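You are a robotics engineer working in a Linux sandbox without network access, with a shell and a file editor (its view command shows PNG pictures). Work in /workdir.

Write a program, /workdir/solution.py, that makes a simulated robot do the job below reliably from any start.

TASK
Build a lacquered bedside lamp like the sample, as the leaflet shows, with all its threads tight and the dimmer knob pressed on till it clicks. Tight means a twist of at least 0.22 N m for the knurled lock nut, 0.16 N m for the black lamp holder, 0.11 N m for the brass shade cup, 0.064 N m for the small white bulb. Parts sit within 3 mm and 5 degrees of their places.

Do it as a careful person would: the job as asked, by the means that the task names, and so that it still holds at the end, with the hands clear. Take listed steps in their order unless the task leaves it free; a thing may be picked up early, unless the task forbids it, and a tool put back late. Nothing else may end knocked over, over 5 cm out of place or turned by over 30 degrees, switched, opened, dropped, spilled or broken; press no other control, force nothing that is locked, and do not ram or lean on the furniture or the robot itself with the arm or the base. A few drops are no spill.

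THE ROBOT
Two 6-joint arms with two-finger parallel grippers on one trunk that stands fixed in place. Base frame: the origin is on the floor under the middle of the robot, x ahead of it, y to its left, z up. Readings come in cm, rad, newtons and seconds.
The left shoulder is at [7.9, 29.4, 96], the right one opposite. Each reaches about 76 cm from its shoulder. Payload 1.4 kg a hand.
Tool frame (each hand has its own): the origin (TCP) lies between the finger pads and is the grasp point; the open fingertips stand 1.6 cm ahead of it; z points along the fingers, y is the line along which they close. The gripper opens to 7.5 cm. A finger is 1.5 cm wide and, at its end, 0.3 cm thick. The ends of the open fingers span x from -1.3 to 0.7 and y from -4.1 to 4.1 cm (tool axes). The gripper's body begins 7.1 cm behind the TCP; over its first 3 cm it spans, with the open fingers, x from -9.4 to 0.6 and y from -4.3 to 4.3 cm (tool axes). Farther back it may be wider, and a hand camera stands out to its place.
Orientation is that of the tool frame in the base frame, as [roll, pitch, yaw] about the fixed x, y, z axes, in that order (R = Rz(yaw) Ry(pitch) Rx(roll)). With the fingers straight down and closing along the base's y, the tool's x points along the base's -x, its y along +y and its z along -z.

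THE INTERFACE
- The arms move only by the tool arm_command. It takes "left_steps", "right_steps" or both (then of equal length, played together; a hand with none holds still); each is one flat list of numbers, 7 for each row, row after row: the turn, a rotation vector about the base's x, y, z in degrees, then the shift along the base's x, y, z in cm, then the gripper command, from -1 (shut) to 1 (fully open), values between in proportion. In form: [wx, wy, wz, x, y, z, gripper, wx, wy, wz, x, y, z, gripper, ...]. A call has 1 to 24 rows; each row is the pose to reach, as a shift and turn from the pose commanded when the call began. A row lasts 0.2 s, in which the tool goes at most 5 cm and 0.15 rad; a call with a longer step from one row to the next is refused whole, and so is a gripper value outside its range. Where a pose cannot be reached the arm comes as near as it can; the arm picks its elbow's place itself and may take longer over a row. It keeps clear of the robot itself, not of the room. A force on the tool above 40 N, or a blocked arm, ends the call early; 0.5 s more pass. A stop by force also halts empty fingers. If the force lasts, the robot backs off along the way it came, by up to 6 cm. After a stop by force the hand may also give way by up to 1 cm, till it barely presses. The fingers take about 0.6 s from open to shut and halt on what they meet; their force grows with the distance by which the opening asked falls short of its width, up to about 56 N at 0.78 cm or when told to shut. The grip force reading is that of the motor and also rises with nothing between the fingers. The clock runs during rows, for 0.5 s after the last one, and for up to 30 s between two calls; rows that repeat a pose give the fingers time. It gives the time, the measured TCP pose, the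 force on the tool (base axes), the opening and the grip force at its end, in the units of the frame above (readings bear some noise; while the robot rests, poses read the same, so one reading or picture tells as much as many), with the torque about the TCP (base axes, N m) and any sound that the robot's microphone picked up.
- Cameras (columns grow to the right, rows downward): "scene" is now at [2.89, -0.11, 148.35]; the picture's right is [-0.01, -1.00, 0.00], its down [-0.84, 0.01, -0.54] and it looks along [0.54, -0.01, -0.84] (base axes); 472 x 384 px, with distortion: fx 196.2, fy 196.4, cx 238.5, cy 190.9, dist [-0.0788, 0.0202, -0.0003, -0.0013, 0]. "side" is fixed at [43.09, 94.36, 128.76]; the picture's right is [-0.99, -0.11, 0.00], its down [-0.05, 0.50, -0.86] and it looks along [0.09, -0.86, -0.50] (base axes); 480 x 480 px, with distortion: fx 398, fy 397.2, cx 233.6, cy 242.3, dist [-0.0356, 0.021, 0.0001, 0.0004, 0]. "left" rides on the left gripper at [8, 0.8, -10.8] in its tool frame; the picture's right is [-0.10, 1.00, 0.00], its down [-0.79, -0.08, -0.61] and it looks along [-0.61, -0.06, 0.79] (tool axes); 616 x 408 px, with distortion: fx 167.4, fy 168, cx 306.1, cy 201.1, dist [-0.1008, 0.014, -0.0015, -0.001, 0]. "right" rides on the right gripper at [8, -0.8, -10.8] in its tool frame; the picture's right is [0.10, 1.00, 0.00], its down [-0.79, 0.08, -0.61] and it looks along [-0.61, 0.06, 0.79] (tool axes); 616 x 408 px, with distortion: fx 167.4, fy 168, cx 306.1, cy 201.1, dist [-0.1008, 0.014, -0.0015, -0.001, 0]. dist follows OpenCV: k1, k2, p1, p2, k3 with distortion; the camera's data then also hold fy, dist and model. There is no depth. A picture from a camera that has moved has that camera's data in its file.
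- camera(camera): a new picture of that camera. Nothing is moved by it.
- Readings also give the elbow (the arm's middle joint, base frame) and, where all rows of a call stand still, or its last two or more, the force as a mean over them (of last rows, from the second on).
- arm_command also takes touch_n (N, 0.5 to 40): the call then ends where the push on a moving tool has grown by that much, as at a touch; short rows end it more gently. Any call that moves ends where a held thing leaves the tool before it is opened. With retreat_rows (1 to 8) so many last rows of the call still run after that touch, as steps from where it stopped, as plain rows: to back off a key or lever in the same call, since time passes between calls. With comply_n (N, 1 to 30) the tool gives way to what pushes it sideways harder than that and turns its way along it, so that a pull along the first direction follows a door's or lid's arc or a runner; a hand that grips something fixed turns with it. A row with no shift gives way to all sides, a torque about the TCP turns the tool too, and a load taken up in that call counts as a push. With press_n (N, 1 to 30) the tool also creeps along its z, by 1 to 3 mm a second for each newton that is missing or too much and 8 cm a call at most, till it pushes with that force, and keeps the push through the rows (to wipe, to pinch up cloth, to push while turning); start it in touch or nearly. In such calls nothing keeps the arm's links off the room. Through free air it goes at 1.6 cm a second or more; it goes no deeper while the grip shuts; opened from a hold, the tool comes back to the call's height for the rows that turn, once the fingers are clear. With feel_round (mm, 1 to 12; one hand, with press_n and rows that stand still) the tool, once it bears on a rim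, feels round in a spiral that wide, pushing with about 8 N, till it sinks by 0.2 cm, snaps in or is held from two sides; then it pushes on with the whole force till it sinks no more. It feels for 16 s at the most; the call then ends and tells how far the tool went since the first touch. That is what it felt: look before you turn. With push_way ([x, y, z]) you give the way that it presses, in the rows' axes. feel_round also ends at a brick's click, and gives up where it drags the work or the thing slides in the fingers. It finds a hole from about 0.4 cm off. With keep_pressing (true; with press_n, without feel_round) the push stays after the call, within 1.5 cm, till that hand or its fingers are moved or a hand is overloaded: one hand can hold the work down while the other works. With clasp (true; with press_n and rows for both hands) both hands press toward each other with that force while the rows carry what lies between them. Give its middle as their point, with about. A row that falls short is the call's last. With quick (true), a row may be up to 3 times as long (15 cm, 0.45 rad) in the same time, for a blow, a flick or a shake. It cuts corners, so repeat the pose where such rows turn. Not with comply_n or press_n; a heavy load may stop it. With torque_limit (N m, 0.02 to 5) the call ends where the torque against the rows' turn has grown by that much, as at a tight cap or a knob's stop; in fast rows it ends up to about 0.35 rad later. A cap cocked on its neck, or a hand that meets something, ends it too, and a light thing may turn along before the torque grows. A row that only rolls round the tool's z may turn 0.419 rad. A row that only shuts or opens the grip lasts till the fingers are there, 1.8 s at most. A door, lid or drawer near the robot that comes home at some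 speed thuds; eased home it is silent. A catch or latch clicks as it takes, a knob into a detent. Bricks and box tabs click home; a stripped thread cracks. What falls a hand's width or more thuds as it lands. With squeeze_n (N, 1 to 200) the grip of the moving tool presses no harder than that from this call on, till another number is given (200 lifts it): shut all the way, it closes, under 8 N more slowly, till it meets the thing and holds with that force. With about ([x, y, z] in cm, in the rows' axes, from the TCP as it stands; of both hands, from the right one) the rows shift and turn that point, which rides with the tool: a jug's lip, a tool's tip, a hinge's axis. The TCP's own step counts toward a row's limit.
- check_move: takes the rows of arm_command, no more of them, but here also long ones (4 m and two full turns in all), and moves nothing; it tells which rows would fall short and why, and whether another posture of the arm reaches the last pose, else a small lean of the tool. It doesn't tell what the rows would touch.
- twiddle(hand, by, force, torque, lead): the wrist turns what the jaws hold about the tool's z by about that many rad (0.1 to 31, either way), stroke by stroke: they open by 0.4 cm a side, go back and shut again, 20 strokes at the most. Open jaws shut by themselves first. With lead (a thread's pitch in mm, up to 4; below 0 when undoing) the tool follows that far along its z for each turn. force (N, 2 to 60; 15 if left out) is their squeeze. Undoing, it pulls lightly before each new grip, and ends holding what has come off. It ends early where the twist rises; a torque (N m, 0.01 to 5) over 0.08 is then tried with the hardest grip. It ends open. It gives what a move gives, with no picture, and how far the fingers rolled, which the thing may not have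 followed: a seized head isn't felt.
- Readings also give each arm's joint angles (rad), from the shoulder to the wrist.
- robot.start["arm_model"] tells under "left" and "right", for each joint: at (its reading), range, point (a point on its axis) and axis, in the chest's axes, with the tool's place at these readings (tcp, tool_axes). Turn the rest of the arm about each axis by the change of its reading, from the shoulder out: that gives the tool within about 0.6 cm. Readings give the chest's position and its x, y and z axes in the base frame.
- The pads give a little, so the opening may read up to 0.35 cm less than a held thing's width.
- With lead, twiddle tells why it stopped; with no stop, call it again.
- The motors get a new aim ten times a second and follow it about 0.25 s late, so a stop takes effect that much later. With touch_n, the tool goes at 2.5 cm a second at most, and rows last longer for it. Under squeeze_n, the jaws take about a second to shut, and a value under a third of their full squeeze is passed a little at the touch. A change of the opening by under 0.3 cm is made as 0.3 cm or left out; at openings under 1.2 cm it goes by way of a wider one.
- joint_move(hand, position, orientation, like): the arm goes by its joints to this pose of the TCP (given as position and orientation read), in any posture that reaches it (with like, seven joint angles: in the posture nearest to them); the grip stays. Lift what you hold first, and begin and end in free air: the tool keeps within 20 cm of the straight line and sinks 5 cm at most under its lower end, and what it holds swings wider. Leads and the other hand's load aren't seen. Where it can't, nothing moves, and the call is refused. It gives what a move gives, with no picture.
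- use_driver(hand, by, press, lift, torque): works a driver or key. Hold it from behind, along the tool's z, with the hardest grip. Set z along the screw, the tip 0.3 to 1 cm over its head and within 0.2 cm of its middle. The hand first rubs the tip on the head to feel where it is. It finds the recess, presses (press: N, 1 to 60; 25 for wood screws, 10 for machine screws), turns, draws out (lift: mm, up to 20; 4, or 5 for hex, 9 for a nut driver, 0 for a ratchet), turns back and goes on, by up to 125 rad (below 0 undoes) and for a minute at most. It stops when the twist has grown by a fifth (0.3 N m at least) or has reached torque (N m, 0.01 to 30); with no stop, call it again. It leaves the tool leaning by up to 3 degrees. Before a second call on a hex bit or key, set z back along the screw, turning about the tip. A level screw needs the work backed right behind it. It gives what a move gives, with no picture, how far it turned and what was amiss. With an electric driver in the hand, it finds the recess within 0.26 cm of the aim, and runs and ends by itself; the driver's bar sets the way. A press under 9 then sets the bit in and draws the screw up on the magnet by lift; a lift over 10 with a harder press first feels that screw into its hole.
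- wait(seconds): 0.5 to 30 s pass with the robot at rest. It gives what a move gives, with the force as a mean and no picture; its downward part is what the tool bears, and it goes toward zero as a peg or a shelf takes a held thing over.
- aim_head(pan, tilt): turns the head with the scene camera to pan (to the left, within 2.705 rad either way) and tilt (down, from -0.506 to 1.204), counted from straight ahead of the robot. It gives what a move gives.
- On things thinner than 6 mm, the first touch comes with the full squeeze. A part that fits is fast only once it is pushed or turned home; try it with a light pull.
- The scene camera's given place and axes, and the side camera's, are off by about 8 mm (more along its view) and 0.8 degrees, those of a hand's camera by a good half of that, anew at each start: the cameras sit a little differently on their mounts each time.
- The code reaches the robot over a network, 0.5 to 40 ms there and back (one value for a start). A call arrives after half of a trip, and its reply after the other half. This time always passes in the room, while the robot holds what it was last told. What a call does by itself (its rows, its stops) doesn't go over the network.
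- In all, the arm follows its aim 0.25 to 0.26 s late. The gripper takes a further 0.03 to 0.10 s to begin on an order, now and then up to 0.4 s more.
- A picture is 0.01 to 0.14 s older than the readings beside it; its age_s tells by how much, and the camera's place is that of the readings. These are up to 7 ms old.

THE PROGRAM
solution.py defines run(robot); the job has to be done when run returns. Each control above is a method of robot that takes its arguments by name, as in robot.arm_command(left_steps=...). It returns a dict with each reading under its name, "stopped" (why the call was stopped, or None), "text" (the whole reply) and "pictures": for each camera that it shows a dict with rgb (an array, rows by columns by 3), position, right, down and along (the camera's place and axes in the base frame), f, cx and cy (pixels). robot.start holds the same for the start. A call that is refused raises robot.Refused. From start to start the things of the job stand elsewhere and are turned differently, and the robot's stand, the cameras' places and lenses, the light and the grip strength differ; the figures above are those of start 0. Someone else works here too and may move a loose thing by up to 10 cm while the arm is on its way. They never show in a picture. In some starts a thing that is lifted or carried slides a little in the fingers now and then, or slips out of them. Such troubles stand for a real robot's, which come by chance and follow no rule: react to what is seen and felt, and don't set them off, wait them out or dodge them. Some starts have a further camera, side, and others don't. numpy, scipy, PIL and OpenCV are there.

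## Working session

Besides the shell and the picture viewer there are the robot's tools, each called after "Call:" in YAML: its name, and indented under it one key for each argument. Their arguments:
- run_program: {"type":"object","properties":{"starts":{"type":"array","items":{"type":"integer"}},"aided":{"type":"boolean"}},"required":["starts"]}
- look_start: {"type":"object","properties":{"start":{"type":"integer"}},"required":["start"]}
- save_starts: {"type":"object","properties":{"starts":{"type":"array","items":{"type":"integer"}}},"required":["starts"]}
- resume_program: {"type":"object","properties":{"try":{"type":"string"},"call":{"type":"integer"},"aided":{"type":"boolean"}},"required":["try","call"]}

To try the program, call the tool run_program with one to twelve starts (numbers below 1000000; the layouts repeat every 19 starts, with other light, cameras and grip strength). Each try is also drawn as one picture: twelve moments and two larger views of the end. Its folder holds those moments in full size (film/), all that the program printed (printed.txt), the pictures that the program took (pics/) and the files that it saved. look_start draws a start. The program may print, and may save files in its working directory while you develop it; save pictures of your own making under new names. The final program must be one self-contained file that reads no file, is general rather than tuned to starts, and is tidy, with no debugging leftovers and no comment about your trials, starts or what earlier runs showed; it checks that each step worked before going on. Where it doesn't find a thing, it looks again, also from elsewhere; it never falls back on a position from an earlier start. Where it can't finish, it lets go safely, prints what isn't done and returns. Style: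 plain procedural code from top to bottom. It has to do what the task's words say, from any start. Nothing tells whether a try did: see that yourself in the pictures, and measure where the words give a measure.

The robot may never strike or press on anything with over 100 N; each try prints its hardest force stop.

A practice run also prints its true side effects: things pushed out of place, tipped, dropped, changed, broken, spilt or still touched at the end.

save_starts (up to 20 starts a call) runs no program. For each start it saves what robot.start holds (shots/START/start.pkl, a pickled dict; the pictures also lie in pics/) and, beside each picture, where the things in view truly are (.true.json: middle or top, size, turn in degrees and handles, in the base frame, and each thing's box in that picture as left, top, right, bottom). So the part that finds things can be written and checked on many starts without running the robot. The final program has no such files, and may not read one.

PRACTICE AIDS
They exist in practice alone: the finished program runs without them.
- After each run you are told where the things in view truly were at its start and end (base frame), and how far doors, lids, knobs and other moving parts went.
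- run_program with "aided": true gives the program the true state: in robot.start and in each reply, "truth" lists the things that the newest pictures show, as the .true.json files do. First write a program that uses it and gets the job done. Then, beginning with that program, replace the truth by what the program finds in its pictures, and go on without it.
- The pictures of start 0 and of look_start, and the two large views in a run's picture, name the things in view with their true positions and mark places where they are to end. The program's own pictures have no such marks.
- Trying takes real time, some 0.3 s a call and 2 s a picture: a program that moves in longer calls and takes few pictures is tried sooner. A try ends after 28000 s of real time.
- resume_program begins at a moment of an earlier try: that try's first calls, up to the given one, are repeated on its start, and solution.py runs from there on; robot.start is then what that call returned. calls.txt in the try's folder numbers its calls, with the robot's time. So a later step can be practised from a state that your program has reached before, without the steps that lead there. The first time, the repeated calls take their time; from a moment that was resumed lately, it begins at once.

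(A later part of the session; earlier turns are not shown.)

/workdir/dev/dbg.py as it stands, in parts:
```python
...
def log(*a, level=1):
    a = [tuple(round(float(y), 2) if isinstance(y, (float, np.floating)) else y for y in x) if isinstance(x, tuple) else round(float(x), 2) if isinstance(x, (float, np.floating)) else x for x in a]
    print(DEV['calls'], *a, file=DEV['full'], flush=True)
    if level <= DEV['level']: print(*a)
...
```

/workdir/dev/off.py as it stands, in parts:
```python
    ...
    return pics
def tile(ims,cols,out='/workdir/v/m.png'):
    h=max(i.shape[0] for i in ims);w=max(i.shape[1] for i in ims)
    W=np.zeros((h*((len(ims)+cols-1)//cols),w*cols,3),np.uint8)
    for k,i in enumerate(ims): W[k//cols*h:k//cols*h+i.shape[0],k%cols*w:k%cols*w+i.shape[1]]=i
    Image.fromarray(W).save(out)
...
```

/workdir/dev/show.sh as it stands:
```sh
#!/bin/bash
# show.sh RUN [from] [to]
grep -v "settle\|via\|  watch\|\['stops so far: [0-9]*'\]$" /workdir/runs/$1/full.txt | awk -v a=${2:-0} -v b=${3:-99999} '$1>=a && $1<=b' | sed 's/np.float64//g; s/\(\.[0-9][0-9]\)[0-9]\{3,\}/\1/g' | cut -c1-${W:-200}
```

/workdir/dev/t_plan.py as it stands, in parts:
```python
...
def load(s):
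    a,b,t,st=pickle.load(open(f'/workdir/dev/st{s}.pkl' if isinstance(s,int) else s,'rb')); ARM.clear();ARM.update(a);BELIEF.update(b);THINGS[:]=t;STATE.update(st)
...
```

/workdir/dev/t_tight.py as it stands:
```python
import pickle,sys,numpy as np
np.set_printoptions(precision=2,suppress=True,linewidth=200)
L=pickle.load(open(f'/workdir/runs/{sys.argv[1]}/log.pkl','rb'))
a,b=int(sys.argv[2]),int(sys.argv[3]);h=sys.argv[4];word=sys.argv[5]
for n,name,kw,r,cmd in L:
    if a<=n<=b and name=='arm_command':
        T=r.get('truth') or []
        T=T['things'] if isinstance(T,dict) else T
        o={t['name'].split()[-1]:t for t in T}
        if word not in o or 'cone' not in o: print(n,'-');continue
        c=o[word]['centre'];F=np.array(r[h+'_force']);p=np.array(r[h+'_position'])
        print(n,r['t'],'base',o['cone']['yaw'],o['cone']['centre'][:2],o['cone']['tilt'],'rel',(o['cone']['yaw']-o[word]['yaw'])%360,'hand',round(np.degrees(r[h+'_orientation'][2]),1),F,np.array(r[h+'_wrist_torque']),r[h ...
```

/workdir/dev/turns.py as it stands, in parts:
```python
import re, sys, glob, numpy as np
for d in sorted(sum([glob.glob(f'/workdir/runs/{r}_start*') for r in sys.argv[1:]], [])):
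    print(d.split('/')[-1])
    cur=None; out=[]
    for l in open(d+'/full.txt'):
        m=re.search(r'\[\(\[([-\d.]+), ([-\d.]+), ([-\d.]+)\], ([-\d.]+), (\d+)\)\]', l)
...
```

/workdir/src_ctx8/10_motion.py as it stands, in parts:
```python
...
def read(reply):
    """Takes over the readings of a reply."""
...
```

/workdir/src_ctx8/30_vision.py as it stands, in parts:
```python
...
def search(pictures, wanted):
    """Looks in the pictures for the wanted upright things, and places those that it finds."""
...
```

```bash
cd /workdir && cat > dev/t_eng.py <<'E'
import pickle,sys,glob,numpy as np
np.set_printoptions(precision=3,suppress=True,linewidth=200)
word,pitch=sys.argv[2],float(sys.argv[3])
for d in sorted(glob.glob(f'/workdir/runs/{sys.argv[1]}_start*')):
    L=pickle.load(open(d+'/log.pkl','rb'))
    rows=[];last=None;tot=0;hs=[]
    for n,name,kw,r,cmd in L:
        T=r.get('truth') or []
        T=T['things'] if isinstance(T,dict) else T
        o={t['name'].split()[-1]:t for t in T}
        if word not in o or 'cone' not in o: continue
        t=o[word]
        if np.hypot(*(np.array(t['centre'])-o['cone']['centre'])[:2])>0.3 or t['tilt']>0 or t['centre'][2]>{'nut':93.1,'holder':94.9,'cup':95.3,'bulb':98.5}[word]: continue
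        rel=o['cone']['yaw']-t['yaw']
        if last is not None: tot+=(rel-last+40)%360-40
        last=rel; rows.append((tot,t['centre'][2],*t['foot_top_z']))
        if 'neck' in o: hs.append((tot,o['neck']['centre'][2],*o['neck']['foot_top_z']))
    R=np.array(rows)
    if not len(R): continue
    R=R[R[:,0]>150]
    z0=R[:,1:]+pitch*R[:,:1]/360
    print(d.split('/')[-1],'final',tot,'z0 range',[( (z0[:,k].max()-0.05).round(3),(z0[:,k].min()+0.05).round(3)) for k in range(3)], 'neck',[h for k,h in enumerate(hs) if k==0 or h[1:]!=hs[k-1][1:]][:6] if word=='nut' else '')
E
python3 dev/t_eng.py 024 nut 0.15 | sed 's/np.float64//g'; python3 dev/t_eng.py 024 holder 0.15 | sed 's/np.float64//g';  python3 dev/t_eng.py 024 cup 0.2 | sed 's/np.float64//g';  python3 dev/t_eng.py 024 bulb 0.267 | sed 's/np.float64//g'
```

```text
024_start0 final 2256.0 z0 range [((93.002), (93.007)), ((92.563), (92.557)), ((93.49), (93.457))] neck [(0, 91.0, 90.3, 91.7), (2177.0, 91.0, 90.2, 91.7), (2179.0, 90.9, 90.2, 91.7), (2181.0, 90.9, 90.2, 91.6), (2188.0, 90.9, 90.2, 91.7), (2191.0, 90.9, 90.2, 91.6)]
024_start13 final 2147.0 z0 range [((93.005), (93.008)), ((92.553), (92.557)), ((93.452), (93.457))] neck [(0, 91.0, 90.3, 91.7)]
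024_start14 final 2120.0 z0 range [((93.033), (92.997)), ((92.538), (92.547)), ((93.438), (93.447))] neck [(0, 91.0, 90.3, 91.7)]
024_start15 final 2150.0 z0 range [((93.003), (93.009)), ((92.554), (92.553)), ((93.454), (93.458))] neck [(0, 91.0, 90.3, 91.7)]
024_start16 final 2149.0 z0 range [((93.003), (93.009)), ((92.549), (92.559)), ((93.449), (93.459))] neck [(0, 91.0, 90.3, 91.7)]
024_start17 final 2151.0 z0 range [((93.046), (93.009)), ((92.554), (92.554)), ((93.454), (93.464))] neck [(0, 91.0, 90.3, 91.7)]
024_start18 final 2147.0 z0 range [((93.002), (93.006)), ((92.546), (92.557)), ((93.457), (93.457))] neck [(0, 91.0, 90.3, 91.7)]
024_start5 final 2149.0 z0 range [((93.003), (93.008)), ((92.553), (92.558)), ((93.453), (93.458))] neck [(0, 91.0, 90.3, 91.7)]
024_start0 final 1080.0 z0 range [((94.9), (94.915)), ((93.2), (93.215)), ((96.6), (96.615))] neck 
024_start13 final 1080.0 z0 range [((94.9), (94.912)), ((93.2), (93.212)), ((96.6), (96.612))] neck 
024_start14 final 1080.0 z0 range [((94.9), (94.911)), ((93.2), (93.211)), ((96.611), (96.611))] neck 
024_start15 final 1080.0 z0 range [((94.9), (94.915)), ((93.2), (93.215)), ((96.6), (96.615))] neck 
024_start16 final 1080.0 z0 range [((94.908), (94.919)), ((93.208), (93.208)), ((96.608), (96.619))] neck 
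024_start17 final 1080.0 z0 range [((94.902), (94.92)), ((93.203), (93.22)), ((96.602), (96.62))] neck 
024_start18 final 1080.0 z0 range [((94.9), (94.919)), ((93.2), (93.219)), ((96.6), (96.619))] neck 
024_start5 final 1079.0 z0 range [((94.905), (94.912)), ((93.205), (93.212)), ((96.626), (96.612))] neck 
024_start0 final 1084.0 z0 range [((95.279), (95.293)), ((94.576), (94.574)), ((95.979), (95.993))] neck 
024_start13 final 1086.0 z0 range [((95.269), (95.286)), ((94.569), (94.586)), ((95.989), (95.986))] neck 
024_start14 final 1086.0 z0 range [((95.273), (95.285)), ((94.572), (94.573)), ((95.988), (95.985))] neck 
024_start15 final 1087.0 z0 range [((95.282), (95.285)), ((94.581), (94.579)), ((95.985), (96.003))] neck 
024_start16 final 1088.0 z0 range [((95.269), (95.296)), ((94.569), (94.596)), ((95.969), (95.996))] neck 
024_start17 final 1088.0 z0 range [((95.278), (95.286)), ((94.578), (94.578)), ((95.987), (95.986))] neck 
024_start18 final 1087.0 z0 range [((95.268), (95.303)), ((94.568), (94.603)), ((95.968), (96.003))] neck 
024_start5 final 1059.0 z0 range [((95.259), (95.275)), ((94.559), (94.575)), ((95.976), (95.975))] neck 
024_start13 final 1080.0 z0 range [((98.403), (98.403)), ((95.603), (95.603)), ((101.223), (101.203))] neck 
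024_start14 final 1081.0 z0 range [((98.404), (98.403)), ((95.604), (95.603)), ((101.223), (101.203))] neck 
024_start15 final 1081.0 z0 range [((98.422), (98.401)), ((95.601), (95.601)), ((101.222), (101.201))] neck 
024_start16 final 1079.0 z0 range [((98.402), (98.4)), ((95.602), (95.6)), ((101.223), (101.2))] neck 
024_start17 final 1080.0 z0 range [((98.403), (98.4)), ((95.603), (95.6)), ((101.223), (101.2))] neck 
024_start18 final 1080.0 z0 range [((98.402), (98.401)), ((95.602), (95.601)), ((101.223), (101.201))] neck 
024_start5 final 1084.0 z0 range [((98.422), (98.402)), ((95.622), (95.602)), ((101.222), (101.203))] neck 
```

```bash
cd /workdir && python3 dev/t_tight.py 024_start13 538 573 right nut | cut -c1-170;  python3 dev/t_tight.py 024_start0 496 545 left nut | cut -c1-170
```

```text
538 885.6 base 22.0 [54.9, 0.0] 0 rel 269.0 hand -103.6 [-0.2 -0.6 -0.2] [-0.01  0.01 -0.01] 7.51 [-1.  6. -7.  2. -3. -2.]
540 886.5 base 22.0 [54.9, 0.0] 0 rel 269.0 hand -103.6 [-0.4 -0.2  0.7] [-0.02  0.    0.02] 7.51 [-1.  6. -7.  2. -3. -2.]
541 888.1 base 22.0 [54.9, 0.0] 0 rel 269.0 hand -103.6 [-0.4 -0.9  0.1] [-0.01  0.01  0.02] 7.51 [-1.  6. -7.  2. -3. -2.]
542 889.4 base 22.0 [54.9, 0.0] 0 rel 276.0 hand -103.6 [ 0.6 -0.1 -0.2] [ 0.02 -0.03  0.  ] 7.51 [-1.  6. -7.  2. -3. -2.]
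543 890.8 base 22.0 [54.9, 0.0] 0 rel 284.0 hand -103.6 [ 0.3 -0.1 -0.3] [0.02 0.03 0.03] 7.51 [-1.  6. -7.  2. -3. -2.]
544 892.1 base 22.0 [54.9, 0.0] 0 rel 293.0 hand -103.6 [-0.6  0.7  0.6] [ 0.03 -0.03  0.01] 7.51 [-1.  6. -7.  2. -3. -2.]
545 893.5 base 22.0 [54.9, 0.0] 0 rel 300.0 hand -103.6 [ 0.4 -0.1  0.1] [-0.02  0.02  0.02] 7.51 [-1.  6. -7.  2. -3. -2.]
546 894.8 base 22.0 [54.9, 0.0] 0 rel 308.0 hand -103.6 [-0.1 -0.7 -0.7] [ 0.01 -0.01  0.01] 7.51 [-1.  6. -7.  2. -3. -2.]
547 896.2 base 22.0 [54.9, 0.0] 0 rel 316.0 hand -103.6 [ 0.3 -0.2  0.4] [-0.02  0.02 -0.01] 7.51 [-1.  6. -7.  2. -3. -2.]
548 897.5 base 22.0 [54.9, 0.0] 0 rel 324.0 hand -103.6 [-0.2  0.2  0.3] [-0.03 -0.02  0.01] 7.51 [-1.  6. -7.  2. -3. -2.]
549 898.9 base 22.0 [54.9, 0.0] 0 rel 328.0 hand -103.6 [-0.6  0.7 -0.5] [-0.01 -0.01 -0.01] 7.51 [-1.  6. -7.  2. -3. -2.]
550 900.3 base 22.0 [54.9, 0.0] 0 rel 330.0 hand -103.6 [ 0.3 -0.9  0.5] [0.01 0.01 0.01] 7.51 [-1.  6. -7.  2. -3. -2.]
551 901.6 base 22.0 [54.9, 0.0] 0 rel 333.0 hand -103.6 [0.3 0.8 0.1] [-0.01  0.    0.  ] 7.51 [-1.  6. -7.  2. -3. -2.]
552 903.0 base 22.0 [54.9, 0.0] 0 rel 337.0 hand -103.6 [ 0.1 -0.3 -0.6] [ 0.01 -0.02  0.02] 7.51 [-1.  6. -7.  2. -3. -2.]
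553 904.3 base 22.0 [54.9, 0.0] 0 rel 339.0 hand -103.6 [0.  0.1 0.3] [ 0.   -0.02 -0.02] 7.51 [-1.  6. -7.  2. -3. -2.]
555 908.0 base 22.0 [54.9, 0.0] 0 rel 339.0 hand -103.6 [ 0.2  0.2 -1.7] [-0.01 -0.03 -0.01] 7.51 [-1.  6. -7.  2. -3. -2.]
557 908.8 base 22.0 [54.9, 0.0] 0 rel 339.0 hand -103.6 [0.8 0.1 0.7] [ 0.   -0.02 -0.02] 7.51 [-1.  6. -7.  2. -3. -2.]
558 910.4 base 22.0 [54.9, 0.0] 0 rel 339.0 hand -103.6 [ 0.4 -0.4 -0.3] [ 0.    0.02 -0.01] 7.51 [-1.  6. -7.  2. -3. -2.]
559 911.7 base 22.0 [54.9, 0.0] 0 rel 346.0 hand -103.6 [-0.4 -0.2 -0.4] [ 0.02 -0.02  0.02] 7.51 [-1.  6. -7.  2. -3. -2.]
560 913.1 base 22.0 [54.9, 0.0] 0 rel 349.0 hand -103.6 [-0.9  0.7  0.8] [0.02 0.   0.  ] 7.51 [-1.  6. -7.  2. -3. -2.]
561 914.5 base 22.0 [54.9, 0.0] 0 rel 352.0 hand -103.6 [-0.5 -0.3  0. ] [-0.04  0.02 -0.01] 7.51 [-1.  6. -7.  2. -3. -2.]
562 915.8 base 22.0 [54.9, 0.0] 0 rel 353.0 hand -103.6 [ 0.   0.6 -0.1] [0.01 0.03 0.  ] 7.51 [-1.  6. -7.  2. -3. -2.]
563 917.2 base 22.0 [54.9, 0.0] 0 rel 354.0 hand -103.6 [-0.4 -0.1 -0.4] [ 0.   -0.03 -0.01] 7.51 [-1.  6. -7.  2. -3. -2.]
564 918.5 base 22.0 [54.9, 0.0] 0 rel 355.0 hand -103.6 [-0.5  1.2 -0.2] [ 0.01 -0.02  0.02] 7.51 [-1.  6. -7.  2. -3. -2.]
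565 919.9 base 22.0 [54.9, 0.0] 0 rel 356.0 hand -103.6 [ 0.2 -0.7 -0.3] [0.03 0.   0.  ] 7.51 [-1.  6. -7.  2. -3. -2.]
566 921.2 base 22.0 [54.9, 0.0] 0 rel 359.0 hand -103.6 [0.6 1.3 0.4] [ 0.04  0.01 -0.01] 7.51 [-1.  6. -7.  2. -3. -2.]
567 922.6 base 22.0 [54.9, 0.0] 0 rel 359.0 hand -103.6 [-0.5  0.1  0.7] [-0.03  0.04 -0.01] 7.51 [-1.  6. -7.  2. -3. -2.]
568 923.9 base 22.0 [54.9, 0.1] 0 rel 2.0 hand -103.6 [ 0.5  0.1 -0.7] [-0.01  0.02  0.02] 7.51 [-1.  6. -7.  2. -3. -2.]
569 925.3 base 22.0 [54.9, 0.1] 0 rel 2.0 hand -103.6 [-0.1  0.3  0.8] [ 0.02  0.   -0.02] 7.51 [-1.  6. -7.  2. -3. -2.]
570 926.7 base 21.0 [54.9, 0.1] 0 rel 3.0 hand -103.6 [ 0.3  0.2 -0.3] [-0.03  0.02  0.  ] 7.51 [-1.  6. -7.  2. -3. -2.]
571 928.0 base 21.0 [54.9, 0.1] 0 rel 4.0 hand -103.6 [ 0.4 -0.7 -0.5] [ 0.   -0.01 -0.02] 7.51 [-1.  6. -7.  2. -3. -2.]
573 928.8 base 21.0 [54.9, 0.1] 0 rel 4.0 hand -103.6 [-0.1 -0.1  0.5] [-0.02  0.01 -0.02] 7.51 [-1.  6. -7.  2. -3. -2.]
496 831.2 base 27.0 [54.7, 4.8] 0 rel 233.0 hand -174.4 [ 0.9 -0.6  0.2] [0.03 0.04 0.06] 4.91 [  9.  24. -26.  24.  19.  18.]
497 832.7 base 27.0 [54.7, 4.8] 0 rel 233.0 hand -174.3 [ 1.9 -0.3 -0.6] [0.08 0.09 0.06] 2.79 [ 2.  1.  1. -4.  3. -3.]
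498 834.1 base 27.0 [54.7, 4.8] 0 rel 240.0 hand 179.4 [ 4.7 -5.2 -1.1] [-0.05  0.11  0.13] 2.77 [ 39.  43. -90. 117. 146. 100.]
499 835.5 base 27.0 [54.7, 4.8] 0 rel 248.0 hand 172.4 [ 5.8 -4.6  0. ] [0.01 0.05 0.12] 2.77 [ 36.   7. -52.  64. 141.  73.]
500 836.8 base 27.0 [54.7, 4.8] 0 rel 257.0 hand 165.3 [ 5.5 -3.4 -1.9] [0.   0.02 0.14] 2.77 [ 41.  -5. -29.  33. 151.  64.]
501 838.1 base 27.0 [54.7, 4.8] 0 rel 264.0 hand 158.7 [ 6.7 -4.4  0.1] [0.06 0.21 0.19] 2.77 [ 42. -16. -11.  18. 148.  54.]
502 839.5 base 27.0 [54.7, 4.8] 0 rel 267.0 hand 156.1 [-1.2 -0.4 -4. ] [-0.13 -0.11  0.2 ] 2.77 [ 13. -26.   9.  -7.  42.   7.]
503 840.9 base 26.0 [54.7, 4.8] 0 rel 269.0 hand 153.3 [ 1.2 -1.8 -4.6] [-0.09 -0.1   0.18] 2.77 [ 12. -26. -20. -12.  39.   7.]
504 842.2 base 26.0 [54.6, 4.8] 0 rel 272.0 hand 150.4 [-3.6 -0.4 -0.1] [-0.07  0.05  0.19] 2.77 [ 11. -29. -16.  32.  39.   8.]
505 843.6 base 26.0 [54.6, 4.8] 0 rel 275.0 hand 147.6 [-5.7  1.1  0.9] [-0.1  -0.1   0.21] 2.77 [ 12.  16. -14.  27.  41.  11.]
506 844.9 base 26.0 [54.6, 4.8] 0 rel 278.0 hand 145.1 [-5.7  1.1  0.9] [ 0.08 -0.01  0.23] 2.77 [ 10.  14. -11.  25.  37.  10.]
507 846.3 base 26.0 [54.6, 4.8] 0 rel 281.0 hand 142.6 [-5.4  0.1  0.1] [ 0.01 -0.01  0.24] 2.77 [11. 14. -8. 21. 41.  9.]
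508 847.6 base 26.0 [54.6, 4.8] 0 rel 284.0 hand 139.7 [-5.6  0.3  0.2] [-0.07 -0.09  0.25] 2.77 [11. 12. -0.  8. 42. 14.]
509 849.0 base 26.0 [54.6, 4.8] 0 rel 287.0 hand 137.1 [-6.3  0.7 -0.1] [-0.08 -0.14  0.27] 2.77 [ 9. 12.  2.  4. 36. 14.]
510 850.4 base 26.0 [54.6, 4.8] 0 rel 290.0 hand 134.3 [-5.7  1.3  0.2] [-0.03  0.01  0.26] 2.77 [ 9. 10.  3.  2. 32. 14.]
511 851.7 base 26.0 [54.6, 4.8] 0 rel 293.0 hand 132.0 [-7.1  0.3 -0.2] [0.01 0.01 0.28] 2.77 [ 7. 10.  1. 10. 31. 11.]
512 853.1 base 26.0 [54.6, 4.8] 0 rel 296.0 hand 129.0 [-6.4  0.1 -0.6] [0.05 0.01 0.3 ] 2.77 [ 7.  8.  6.  1. 32. 16.]
513 854.4 base 26.0 [54.6, 4.8] 0 rel 299.0 hand 126.4 [-6.8  0.6  0.4] [ 0.08 -0.02  0.31] 2.77 [ 5.  9. 10. -9. 24. 18.]
514 855.8 base 26.0 [54.6, 4.8] 0 rel 302.0 hand 123.6 [-6.9  0.2 -0.1] [-0.02  0.01  0.28] 2.77 [ 4.  8. 11. -8. 24. 19.]
516 859.4 base 26.0 [54.6, 4.8] 0 rel 302.0 hand -174.3 [-5.1  3.7 -0.7] [-0.04 -0.06 -0.1 ] 4.86 [ -383.    30.   -21.    20. -1479.  -773.]
518 860.3 base 26.0 [54.6, 4.8] 0 rel 302.0 hand -173.9 [-0.3  1.  -0.4] [0.   0.02 0.  ] 4.86 [ 10.  23. -27.  31.  16.  17.]
519 861.8 base 26.0 [54.6, 4.8] 0 rel 302.0 hand -173.6 [ 1.3 -1.5  0.4] [0.09 0.08 0.1 ] 2.79 [ 2.  2. -3.  5.  3. -2.]
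520 863.2 base 23.0 [54.4, 4.8] 0 rel 306.0 hand -179.2 [ 3.1 -4.5 -0.1] [-0.02  0.05  0.31] 2.79 [ 33.  47. -96. 115. 136.  89.]
521 864.5 base 23.0 [54.4, 4.8] 0 rel 309.0 hand 178.0 [ 3.3 -4.1 -0.7] [0.02 0.   0.3 ] 2.79 [  4.  -8. -20.  15.  33.  11.]
522 865.9 base 23.0 [54.4, 4.8] 0 rel 312.0 hand 175.2 [ 2.7 -5.3  0.9] [0.06 0.03 0.31] 2.79 [  6.  -9. -11.   1.  34.   8.]
523 867.2 base 22.0 [54.4, 4.8] 0 rel 314.0 hand 172.6 [ 4.1 -4.9 -0.6] [0.01 0.08 0.33] 2.79 [  7. -10. -13.   8.  36.   9.]
524 868.6 base 22.0 [54.4, 4.8] 0 rel 316.0 hand 171.4 [ 4.2 -5.8 -0.3] [0.09 0.14 0.37] 2.79 [ -2. -18.   2. -10.  -0.  -9.]
525 869.9 base 22.0 [54.4, 4.8] 0 rel 316.0 hand 170.6 [ 2.2 -3.4 -0.5] [-0.01  0.03  0.25] 2.79 [ -3. -19.   6. -15.  -5. -12.]
526 871.3 base 22.0 [54.4, 4.8] 0 rel 319.0 hand 168.2 [ 3.1 -4.4  0. ] [0.03 0.03 0.37] 2.79 [  6. -14.  -6.  -3.  34.   6.]
527 872.6 base 22.0 [54.4, 4.8] 0 rel 320.0 hand 166.9 [ 3.4 -4.5 -0.6] [0.06 0.03 0.3 ] 2.79 [ -4. -19.   6. -18.  -3. -11.]
528 874.0 base 21.0 [54.4, 4.9] 0 rel 322.0 hand 164.5 [ 3.7 -4.2 -0.7] [0.08 0.1  0.34] 2.79 [  9. -15.   4. -16.  32.   6.]
529 875.4 base 21.0 [54.5, 4.9] 0 rel 323.0 hand 163.6 [-4.4  0.1  5.5] [0.   0.15 0.22] 2.79 [ -4. -23.  10. -16. -10. -11.]
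530 876.7 base 21.0 [54.5, 4.9] 0 rel 326.0 hand 161.3 [ 2.5 -4.  -0.4] [ 0.04 -0.02  0.38] 2.79 [  9.  30.   6. -17.  30.   3.]
531 878.1 base 21.0 [54.5, 4.9] 0 rel 327.0 hand 160.1 [-3.5 -0.5  4.9] [0.06 0.17 0.3 ] 2.79 [ -2. -23.   7. -14.  -5. -10.]
532 879.4 base 18.0 [54.6, 5.1] 0 rel 327.0 hand 157.7 [-3.1 -0.2  4.6] [0.01 0.13 0.22] 2.79 [ 13.  24.   9. -15.  36.   7.]
533 880.8 base 17.0 [54.8, 5.3] 0 rel 328.0 hand 155.4 [-8.3  3.6  0.9] [-0.1  -0.12  0.32] 2.79 [ 14.  21.  13. -19.  26.   5.]
534 882.2 base 17.0 [54.8, 5.3] 0 rel 329.0 hand 154.4 [-7.   2.7  1.1] [-0.11 -0.1   0.34] 2.79 [  2.  21. -16.  24. -17. -11.]
535 883.5 base 16.0 [54.8, 5.3] 0 rel 330.0 hand 153.2 [-5.5  1.   1.6] [-0.02 -0.13  0.35] 2.79 [  5.  21. -17.  22.  -9.  -8.]
536 884.9 base 16.0 [54.8, 5.3] 0 rel 331.0 hand 152.4 [-6.2  1.8 -0.3] [-0.03 -0.13  0.28] 2.79 [  3.  21. -16.  23. -13. -10.]
537 886.2 base 16.0 [54.8, 5.3] 0 rel 333.0 hand 150.3 [-6.4  2.2 -0.7] [-0.01 -0.12  0.44] 2.79 [ 12.  21. -14.  21.  19.   4.]
538 887.6 base 16.0 [54.8, 5.3] 0 rel 334.0 hand 149.8 [-6.2  2.5  0.2] [-0.05 -0.05  0.27] 2.79 [  0.  23. -20.  26. -25. -18.]
539 889.1 base 16.0 [54.8, 5.3] 0 rel 337.0 hand 147.3 [-6.7  1.9  0.6] [ 0.01 -0.02  0.32] 2.79 [ 15.  18. -10.  12.  28.   5.]
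540 890.5 base 16.0 [54.8, 5.3] 0 rel 338.0 hand 146.6 [-7.1  0.9  1.6] [ 0.02 -0.01  0.39] 2.79 [  3.  22. -16.  22. -17. -14.]
541 891.9 base 16.0 [54.8, 5.3] 0 rel 338.0 hand 146.2 [-5.2  0.8  1.1] [-0.05  0.13  0.25] 2.79 [  1.  24. -20.  26. -25. -19.]
542 893.2 base 16.0 [54.8, 5.3] 0 rel 341.0 hand 144.2 [-7.2  2.1  0.8] [ 0.02 -0.02  0.47] 2.79 [ 15.  18. -12.  18.  19.  -2.]
543 894.7 base 16.0 [54.8, 5.3] 0 rel 342.0 hand 143.2 [-5.6  1.2  1.2] [-0.08 -0.01  0.21] 2.79 [ -1.  23. -20.  26. -25. -18.]
544 896.0 base 16.0 [54.8, 5.3] 0 rel 344.0 hand 141.0 [-6.4  2.1  0.6] [ 0.   -0.05  0.43] 2.79 [11. 17. -6.  7. 18.  3.]
545 897.4 base 16.0 [54.8, 5.3] 0 rel 345.0 hand 140.2 [-5.8  0.9  1.1] [ 0.   -0.03  0.28] 2.79 [  0.  24. -18.  19. -26. -18.]
```

```bash
cd /workdir && cat > dev/t_ramp.py <<'E'
import pickle,sys,glob,re,numpy as np
import matplotlib; matplotlib.use('Agg'); import matplotlib.pyplot as plt
runs=sys.argv[1].split(',');words=sys.argv[2:]
fig,axs=plt.subplots(len(words)*2,1,figsize=(13,4.5*len(words)*2),squeeze=False)
for d in sorted(sum([glob.glob(f'/workdir/runs/{r}_start*') for r in runs],[])):
  L=pickle.load(open(d+'/log.pkl','rb'))
  txt=re.sub(r'\n +',' ',open(d+'/full.txt').read()).split('\n')
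  for wi,word in enumerate(words):
    last=None;tot=0;ang={};base={}
    for n,name,kw,r,cmd in L:
        T=r.get('truth') or []
        T=T['things'] if isinstance(T,dict) else T
        o={t['name'].split()[-1]:t for t in T}
        if word not in o or 'cone' not in o: continue
        t=o[word]
        if np.hypot(*(np.array(t['centre'])-o['cone']['centre'])[:2])>0.3 or t['tilt']>0 or t['centre'][2]>{'nut':93.1,'holder':94.9,'cup':95.3,'bulb':98.5}[word]: continue
        rel=o['cone']['yaw']-t['yaw']
        if last is not None: tot+=(rel-last+40)%360-40
        last=rel;ang[n]=tot;base[n]=o['cone']['yaw']
    cur=None;P=[]
    for l in txt:
        w=l.split()
        if len(w)>2 and w[1]=='pick': cur=w[2]
        if len(w)>2 and w[1] in('window','tight') and cur==word:
            a=np.array(re.search(r'\[([-\d. ]+)\]',l).group(1).split(),float);n=int(w[0])
            for k,v in enumerate(a):
                c=n-len(a)+k
                if c in ang: P.append((ang[c],v,base[c]))
    P=np.array(P)
    if not len(P): continue
    step=np.diff(P[:,0],prepend=0)
    ln,=axs[2*wi,0].plot(P[step>1,0],P[step>1,1],'o-',label=d.split('/')[-1]);axs[2*wi,0].plot(P[step<=1,0],P[step<=1,1],'x',color=ln.get_color())
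    axs[2*wi+1,0].plot(P[:,0],(P[:,2]-P[0,2]+180)%360-180,'.-',color=ln.get_color())
for a in axs.ravel(): a.grid()
axs[0,0].legend();plt.tight_layout();plt.savefig('/workdir/v/m.png',dpi=75)
E
python3 dev/t_ramp.py 024 nut holder
```

```text
Traceback (most recent call last):
  File "/workdir/dev/t_ramp.py", line 2, in <module>
    import matplotlib; matplotlib.use('Agg'); import matplotlib.pyplot as plt
    ^^^^^^^^^^^^^^^^^
ModuleNotFoundError: No module named 'matplotlib'
```

View /workdir/v/m.png

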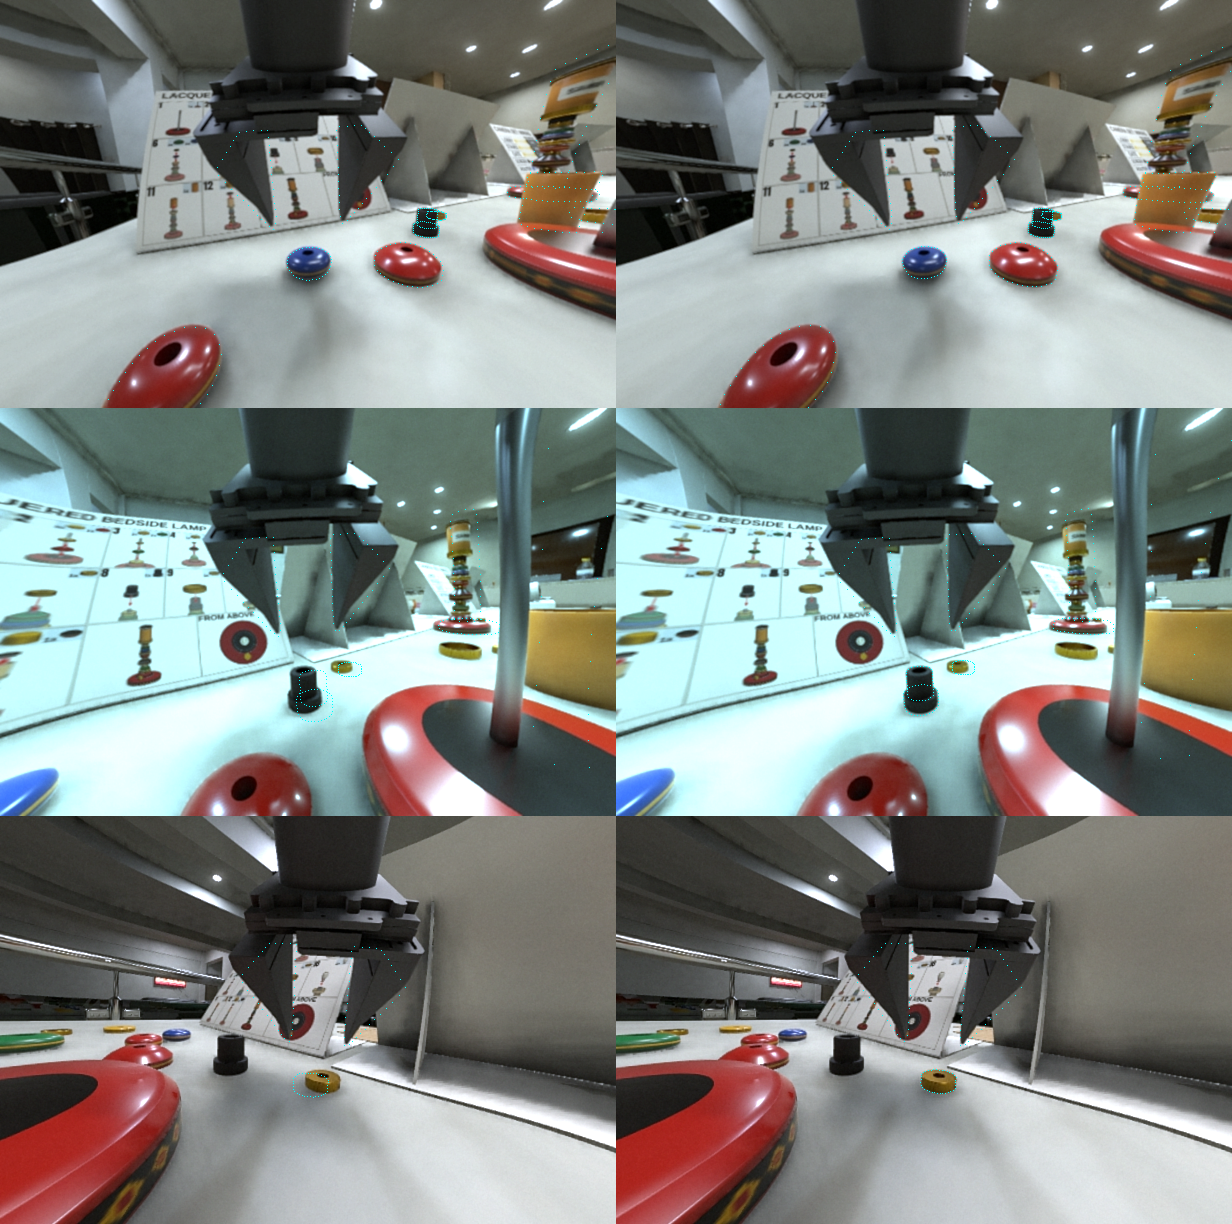

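```bash
cd /workdir && cat > dev/plot.py <<'E'
import cv2,numpy as np
C=[(230,25,75),(60,180,75),(0,130,200),(245,130,48),(145,30,180),(0,190,190),(240,50,230),(128,128,0),(0,0,128),(128,0,0),(0,0,0),(120,120,120)]
class Ax:
    def __init__(s,title=''): s.items=[];s.title=title
    def add(s,x,y,k,style='o-',label=None): s.items.append((np.array(x,float),np.array(y,float),C[k%12],style,label))
    def draw(s,w=1200,h=400):
        im=np.full((h,w,3),255,np.uint8)
        if not s.items: return im
        X=np.concatenate([i[0] for i in s.items]);Y=np.concatenate([i[1] for i in s.items])
        f=lambda x,y:(int(50+(x-X.min())/(np.ptp(X)+1e-9)*(w-70)),int(h-25-(y-Y.min())/(np.ptp(Y)+1e-9)*(h-40)))
        for v,ax in((X,0),(Y,1)):
            st=10**np.floor(np.log10(np.ptp(v)/4+1e-9));st*=5 if np.ptp(v)/st>25 else 2 if np.ptp(v)/st>12 else 1
            for t in np.arange(np.ceil(v.min()/st),v.max()/st+1e-9)*st:
                a,b=(f(t,Y.min()),f(t,Y.max())) if ax==0 else (f(X.min(),t),f(X.max(),t))
                cv2.line(im,a,b,(220,220,220));cv2.putText(im,f'{t:.4g}',(a[0]-15,h-8) if ax==0 else (2,a[1]+4),0,.4,(0,0,0))
        n=0
        for x,y,c,st,lab in s.items:
            P=[f(*p) for p in zip(x,y)]
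            if '-' in st:
                for a,b in zip(P,P[1:]): cv2.line(im,a,b,c,1,cv2.LINE_AA)
            for p in P:
                if 'o' in st: cv2.circle(im,p,3,c,-1)
                if 'x' in st: cv2.drawMarker(im,p,c,cv2.MARKER_TILTED_CROSS,5)
            if lab: n+=1;cv2.putText(im,lab,(60,20+14*n),0,.45,c)
        cv2.putText(im,s.title,(w//2,15),0,.5,(0,0,0))
        return im
def save(axs,w=1200,h=400,out='/workdir/v/m.png'): cv2.imwrite(out,np.vstack([a.draw(w,h) for a in axs])[:,:,::-1])
E
python3 - <<'E'
s=open('/workdir/dev/t_ramp.py').read()
s=s.replace("import matplotlib; matplotlib.use('Agg'); import matplotlib.pyplot as plt","sys.path.insert(0,'/workdir/dev');import plot")
s=s.replace("fig,axs=plt.subplots(len(words)*2,1,figsize=(13,4.5*len(words)*2),squeeze=False)","axs=[plot.Ax(w+t) for w in words for t in(' twist',' base turn')]")
s=s.replace("for d in sorted(sum([glob.glob(f'/workdir/runs/{r}_start*') for r in runs],[])):","for di,d in enumerate(sorted(sum([glob.glob(f'/workdir/runs/{r}_start*') for r in runs],[]))):")
i=s.index("    ln,=axs")
s=s[:i]+"""    axs[2*wi].add(P[step>1,0],P[step>1,1],di,'o-',d.split('/')[-1]);axs[2*wi].add(P[step<=1,0],P[step<=1,1],di,'x')
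    axs[2*wi+1].add(P[:,0],(P[:,2]-P[0,2]+180)%360-180,di)
plot.save(axs,1200,330)
"""
open('/workdir/dev/t_ramp.py','w').write(s)
E
python3 dev/t_ramp.py 024 nut holder
```

```text
(no output)
```

View /workdir/v/m.png

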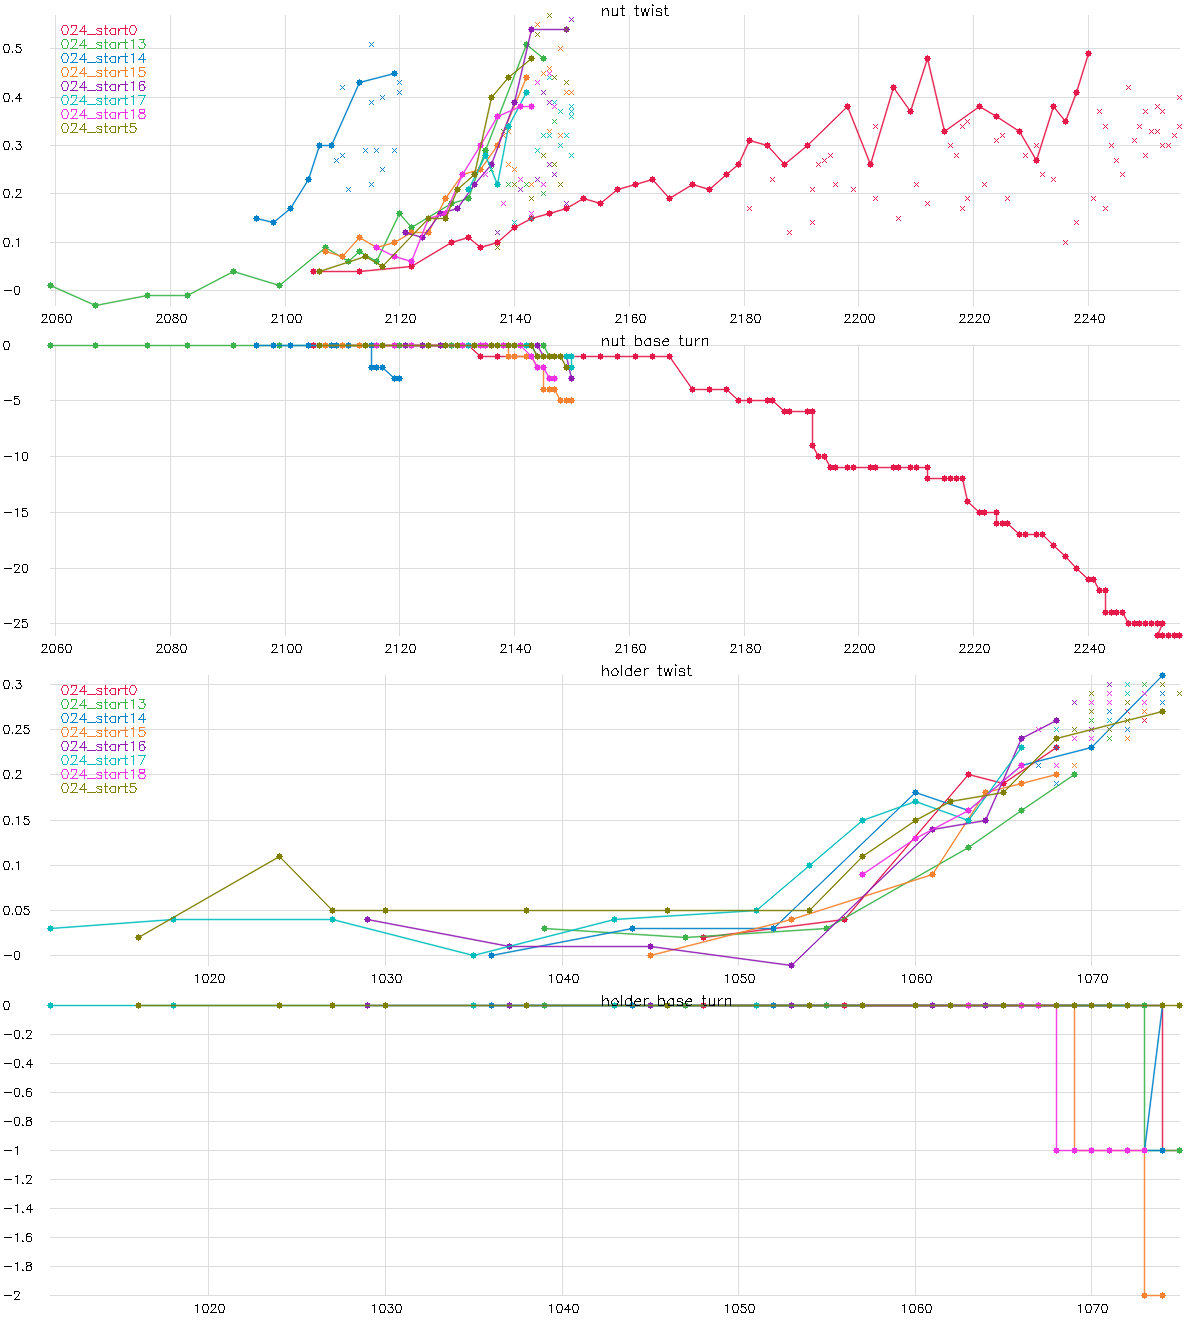

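```bash
cd /workdir && W=200 dev/show.sh 022_start0 | grep -v "follow" | awk '/cup|bulb|stroke|tight|window|rest|pull/' | sed -n 1,90p; ls runs | tail -42 | tr '\n' ' '
```

```text
70   rest [0.1  0.1  0.01] 24.63 []
132   rest [-0.01  0.06  0.06] 18.69 [([55.0, 5.0, 94.9], 72.0, 0)]
137   pulled 0.23 [([55.0, 5.0, 94.9], 37.0, 0)]
143    stroke 259.1 994.0 [-0.04 -0.02 -0.24] 3.11 0.15 
145    stroke 269.4 886.0 [-0.01 -0.05 -0.24] 2.99 0.19 
147    stroke 279.2 778.0 [-0.02 -0.05 -0.28] 3.01 0.21 
149    stroke 289.0 670.0 [ 0.01 -0.05 -0.29] 3.01 0.18 
151    stroke 298.8 562.0 [-0.02 -0.1  -0.38] 2.99 0.2 
153    stroke 309.3 454.0 [-0.05 -0.05 -0.4 ] 2.99 0.22 
155    stroke 319.3 346.0 [-0.06 -0.1  -0.4 ] 3.03 0.21 
157    stroke 329.3 238.0 [-0.03 -0.06 -0.38] 3.06 0.19 
159    stroke 339.6 130.0 [-0.04 -0.03 -0.4 ] 3.01 0.18 
161    stroke 347.4 22.0 [-0.02  0.   -0.38] 2.98 0.11 
185    tight -28 [0.   0.   0.06 0.03 0.03 0.04 0.02 0.03 0.12 0.15 0.2  0.2  0.25 0.25] [([54.8, 5.4, 94.5], 81.0, 0)]
191   plan cup 12 (0.4, 'right', 48, 23.02)
244   rest [ 0.08  0.08 -0.91] 25.18 [([54.8, 5.4, 95.3], 3.0, 0)]
246   rest [ 0.08  0.08 -0.88] 36.22 [([54.8, 5.4, 95.3], 3.0, 0)]
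251   pulled 0.16 [([54.8, 5.4, 95.3], -33.0, 0)]
258    stroke 491.7 454.0 [-0.06 -0.07 -0.13] 5.61 0.19 [([54.8, 5.4, 95.2], -125.0, 0)]
262    stroke 501.9 346.0 [-0.06 -0.08 -0.07] 5.87 0.13 [([54.8, 5.3, 95.2], 143.0, 0)]
266    stroke 512.0 238.0 [-0.13 -0.08 -0.1 ] 5.59 0.17 [([54.8, 5.3, 95.1], 55.0, 0)]
270    stroke 522.3 130.0 [-0.09 -0.08  0.02] 5.81 0.13 [([54.8, 5.3, 95.1], -43.0, 0)]
274    stroke 530.4 22.0 [-0.05 -0.06  0.04] 5.87 0.14 [([54.8, 5.3, 95.1], -58.0, 0)]
297    window [ 0.    0.    0.03  0.    0.06  0.05  0.02  0.03  0.01  0.01 -0.   -0.02] [([54.8, 5.3, 95.0], -125.0, 0)]
310    window [ 0.    0.    0.02  0.05  0.04  0.02 -0.01  0.03  0.02  0.05  0.02 -0.03] [([54.8, 5.3, 95.0], 167.0, 0)]
322    window [ 0.    0.    0.    0.01  0.03  0.01 -0.01  0.04  0.02  0.01  0.03] [([54.8, 5.3, 94.9], 98.0, 0)]
334    window [ 0.    0.    0.02  0.    0.04 -0.01  0.03  0.02  0.03  0.    0.  ] [([54.8, 5.3, 94.9], 29.0, 0)]
347    window [ 0.    0.    0.04  0.01  0.04  0.04 -0.03  0.02  0.05 -0.01  0.01  0.02] [([54.8, 5.3, 94.9], -39.0, 0)]
360    window [0.   0.   0.02 0.04 0.01 0.05 0.03 0.03 0.03 0.01 0.03 0.  ] [([54.8, 5.3, 94.8], -110.0, 0)]
372    window [ 0.    0.   -0.03  0.04  0.02  0.03  0.01  0.02  0.03  0.03  0.06] [([54.8, 5.3, 94.8], -179.0, 0)]
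385    window [ 0.    0.   -0.01  0.03  0.03  0.03  0.    0.06  0.07  0.03 -0.   -0.01] [([54.8, 5.3, 94.7], 111.0, 0)]
400    window [0.   0.   0.03 0.04 0.05 0.03 0.04 0.01 0.05 0.05 0.06 0.03 0.03 0.01] [([54.8, 5.4, 94.7], 32.0, 0)]
410    tight 7 [ 0.    0.   -0.01  0.12  0.17  0.17  0.17  0.2   0.21] [([54.8, 5.4, 94.7], 9.0, 0)]
439 == checkpoint cup call 439 t 748.5 real 967
439   plan bulb 13 (0.5, 'right', -16, -28.0)
442   bulb 2.1 [ 44.81 -38.19  75.3 ] (array([ 44.46, -37.73,  75.3 ]), -20.0)
496   rest [ 0.05  0.03 -1.11] 31.7 [([54.8, 5.3, 98.4], -134.0, 0)]
501   pulled 0.13 [([54.8, 5.3, 98.4], -169.0, 0)]
508    stroke 858.7 454.0 [-0.02  0.   -0.16] 2.6 0.21 [([54.8, 5.3, 98.3], 83.0, 0)]
512    stroke 869.6 346.0 [-0.07 -0.02 -0.2 ] 2.62 0.17 [([54.8, 5.3, 98.2], -25.0, 0)]
516    stroke 879.9 238.0 [-0.01 -0.05 -0.15] 2.62 0.17 [([54.8, 5.3, 98.2], -135.0, 0)]
520    stroke 890.4 130.0 [-0.08 -0.02 -0.27] 2.58 0.14 [([54.8, 5.3, 98.1], 118.0, 0)]
542    window [ 0.    0.    0.02  0.02 -0.    0.    0.01 -0.01 -0.02 -0.02 -0.  ] [([54.8, 5.3, 98.0], 47.0, 0)]
554    window [ 0.    0.    0.01  0.03  0.03 -0.01 -0.03 -0.03  0.02  0.01  0.02] [([54.8, 5.3, 98.0], -24.0, 0)]
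566    window [ 0.    0.   -0.04  0.   -0.02  0.02 -0.01  0.01 -0.02  0.03 -0.01] [([54.8, 5.3, 97.9], -95.0, 0)]
578    window [ 0.    0.    0.03  0.    0.03  0.01 -0.   -0.02 -0.01  0.02  0.01] [([54.8, 5.3, 97.8], -166.0, 0)]
591    window [ 0.    0.    0.07 -0.    0.01 -0.02 -0.    0.01 -0.01 -0.01  0.01 -0.01] [([54.8, 5.3, 97.8], 119.0, 0)]
603    window [ 0.    0.   -0.01 -0.01  0.02  0.04  0.   -0.    0.04  0.01 -0.02] [([54.8, 5.3, 97.7], 48.0, 0)]
616    window [ 0.    0.    0.05 -0.01  0.02  0.01  0.02  0.01 -0.02 -0.03  0.   -0.01] [([54.8, 5.3, 97.7], -26.0, 0)]
628    window [ 0.    0.    0.01  0.02  0.03  0.04 -0.03 -0.02  0.03  0.03 -0.  ] [([54.8, 5.3, 97.6], -97.0, 0)]
641    tight -7 [ 0.    0.    0.02  0.06  0.05  0.11  0.08 -0.    0.12  0.13  0.44  0.45] [([54.7, 5.5, 97.6], -137.0, 0)]
650 == checkpoint bulb call 650 t 1076.5 real 1291
678   rest [ 0.04  0.04 -0.11] 25.55 [([54.8, 5.6, 98.3], -74.0, 2)]
680   rest [ 0.    0.04 -0.13] 23.15 [([54.8, 5.6, 98.3], -74.0, 2)]
682   rest [-0.01  0.03 -0.13] 23.58 [([54.8, 5.6, 98.3], -74.0, 2)]
710   rest [-0.05 -0.17  0.21] 19.68 [([54.6, 5.6, 102.6], 82.0, 2)]
009_start7 009_start8 009_start9 010_start0 011_start0 012_start0 013_start0 014_start0 015_start0 016_start0 017_start0 017_start2 017_start3 017_start5 017_start6 017_start7 018_start0 019_start0 020_start0 021_start0 022_start0 022_start10 022_start2 022_start3 022_start6 022_start7 023_start0 023_start11 023_start13 023_start2 023_start3 023_start5 023_start6 023_start8 024_start0 024_start13 024_start14 024_start15 024_start16 024_start17 024_start18 024_start5 
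```

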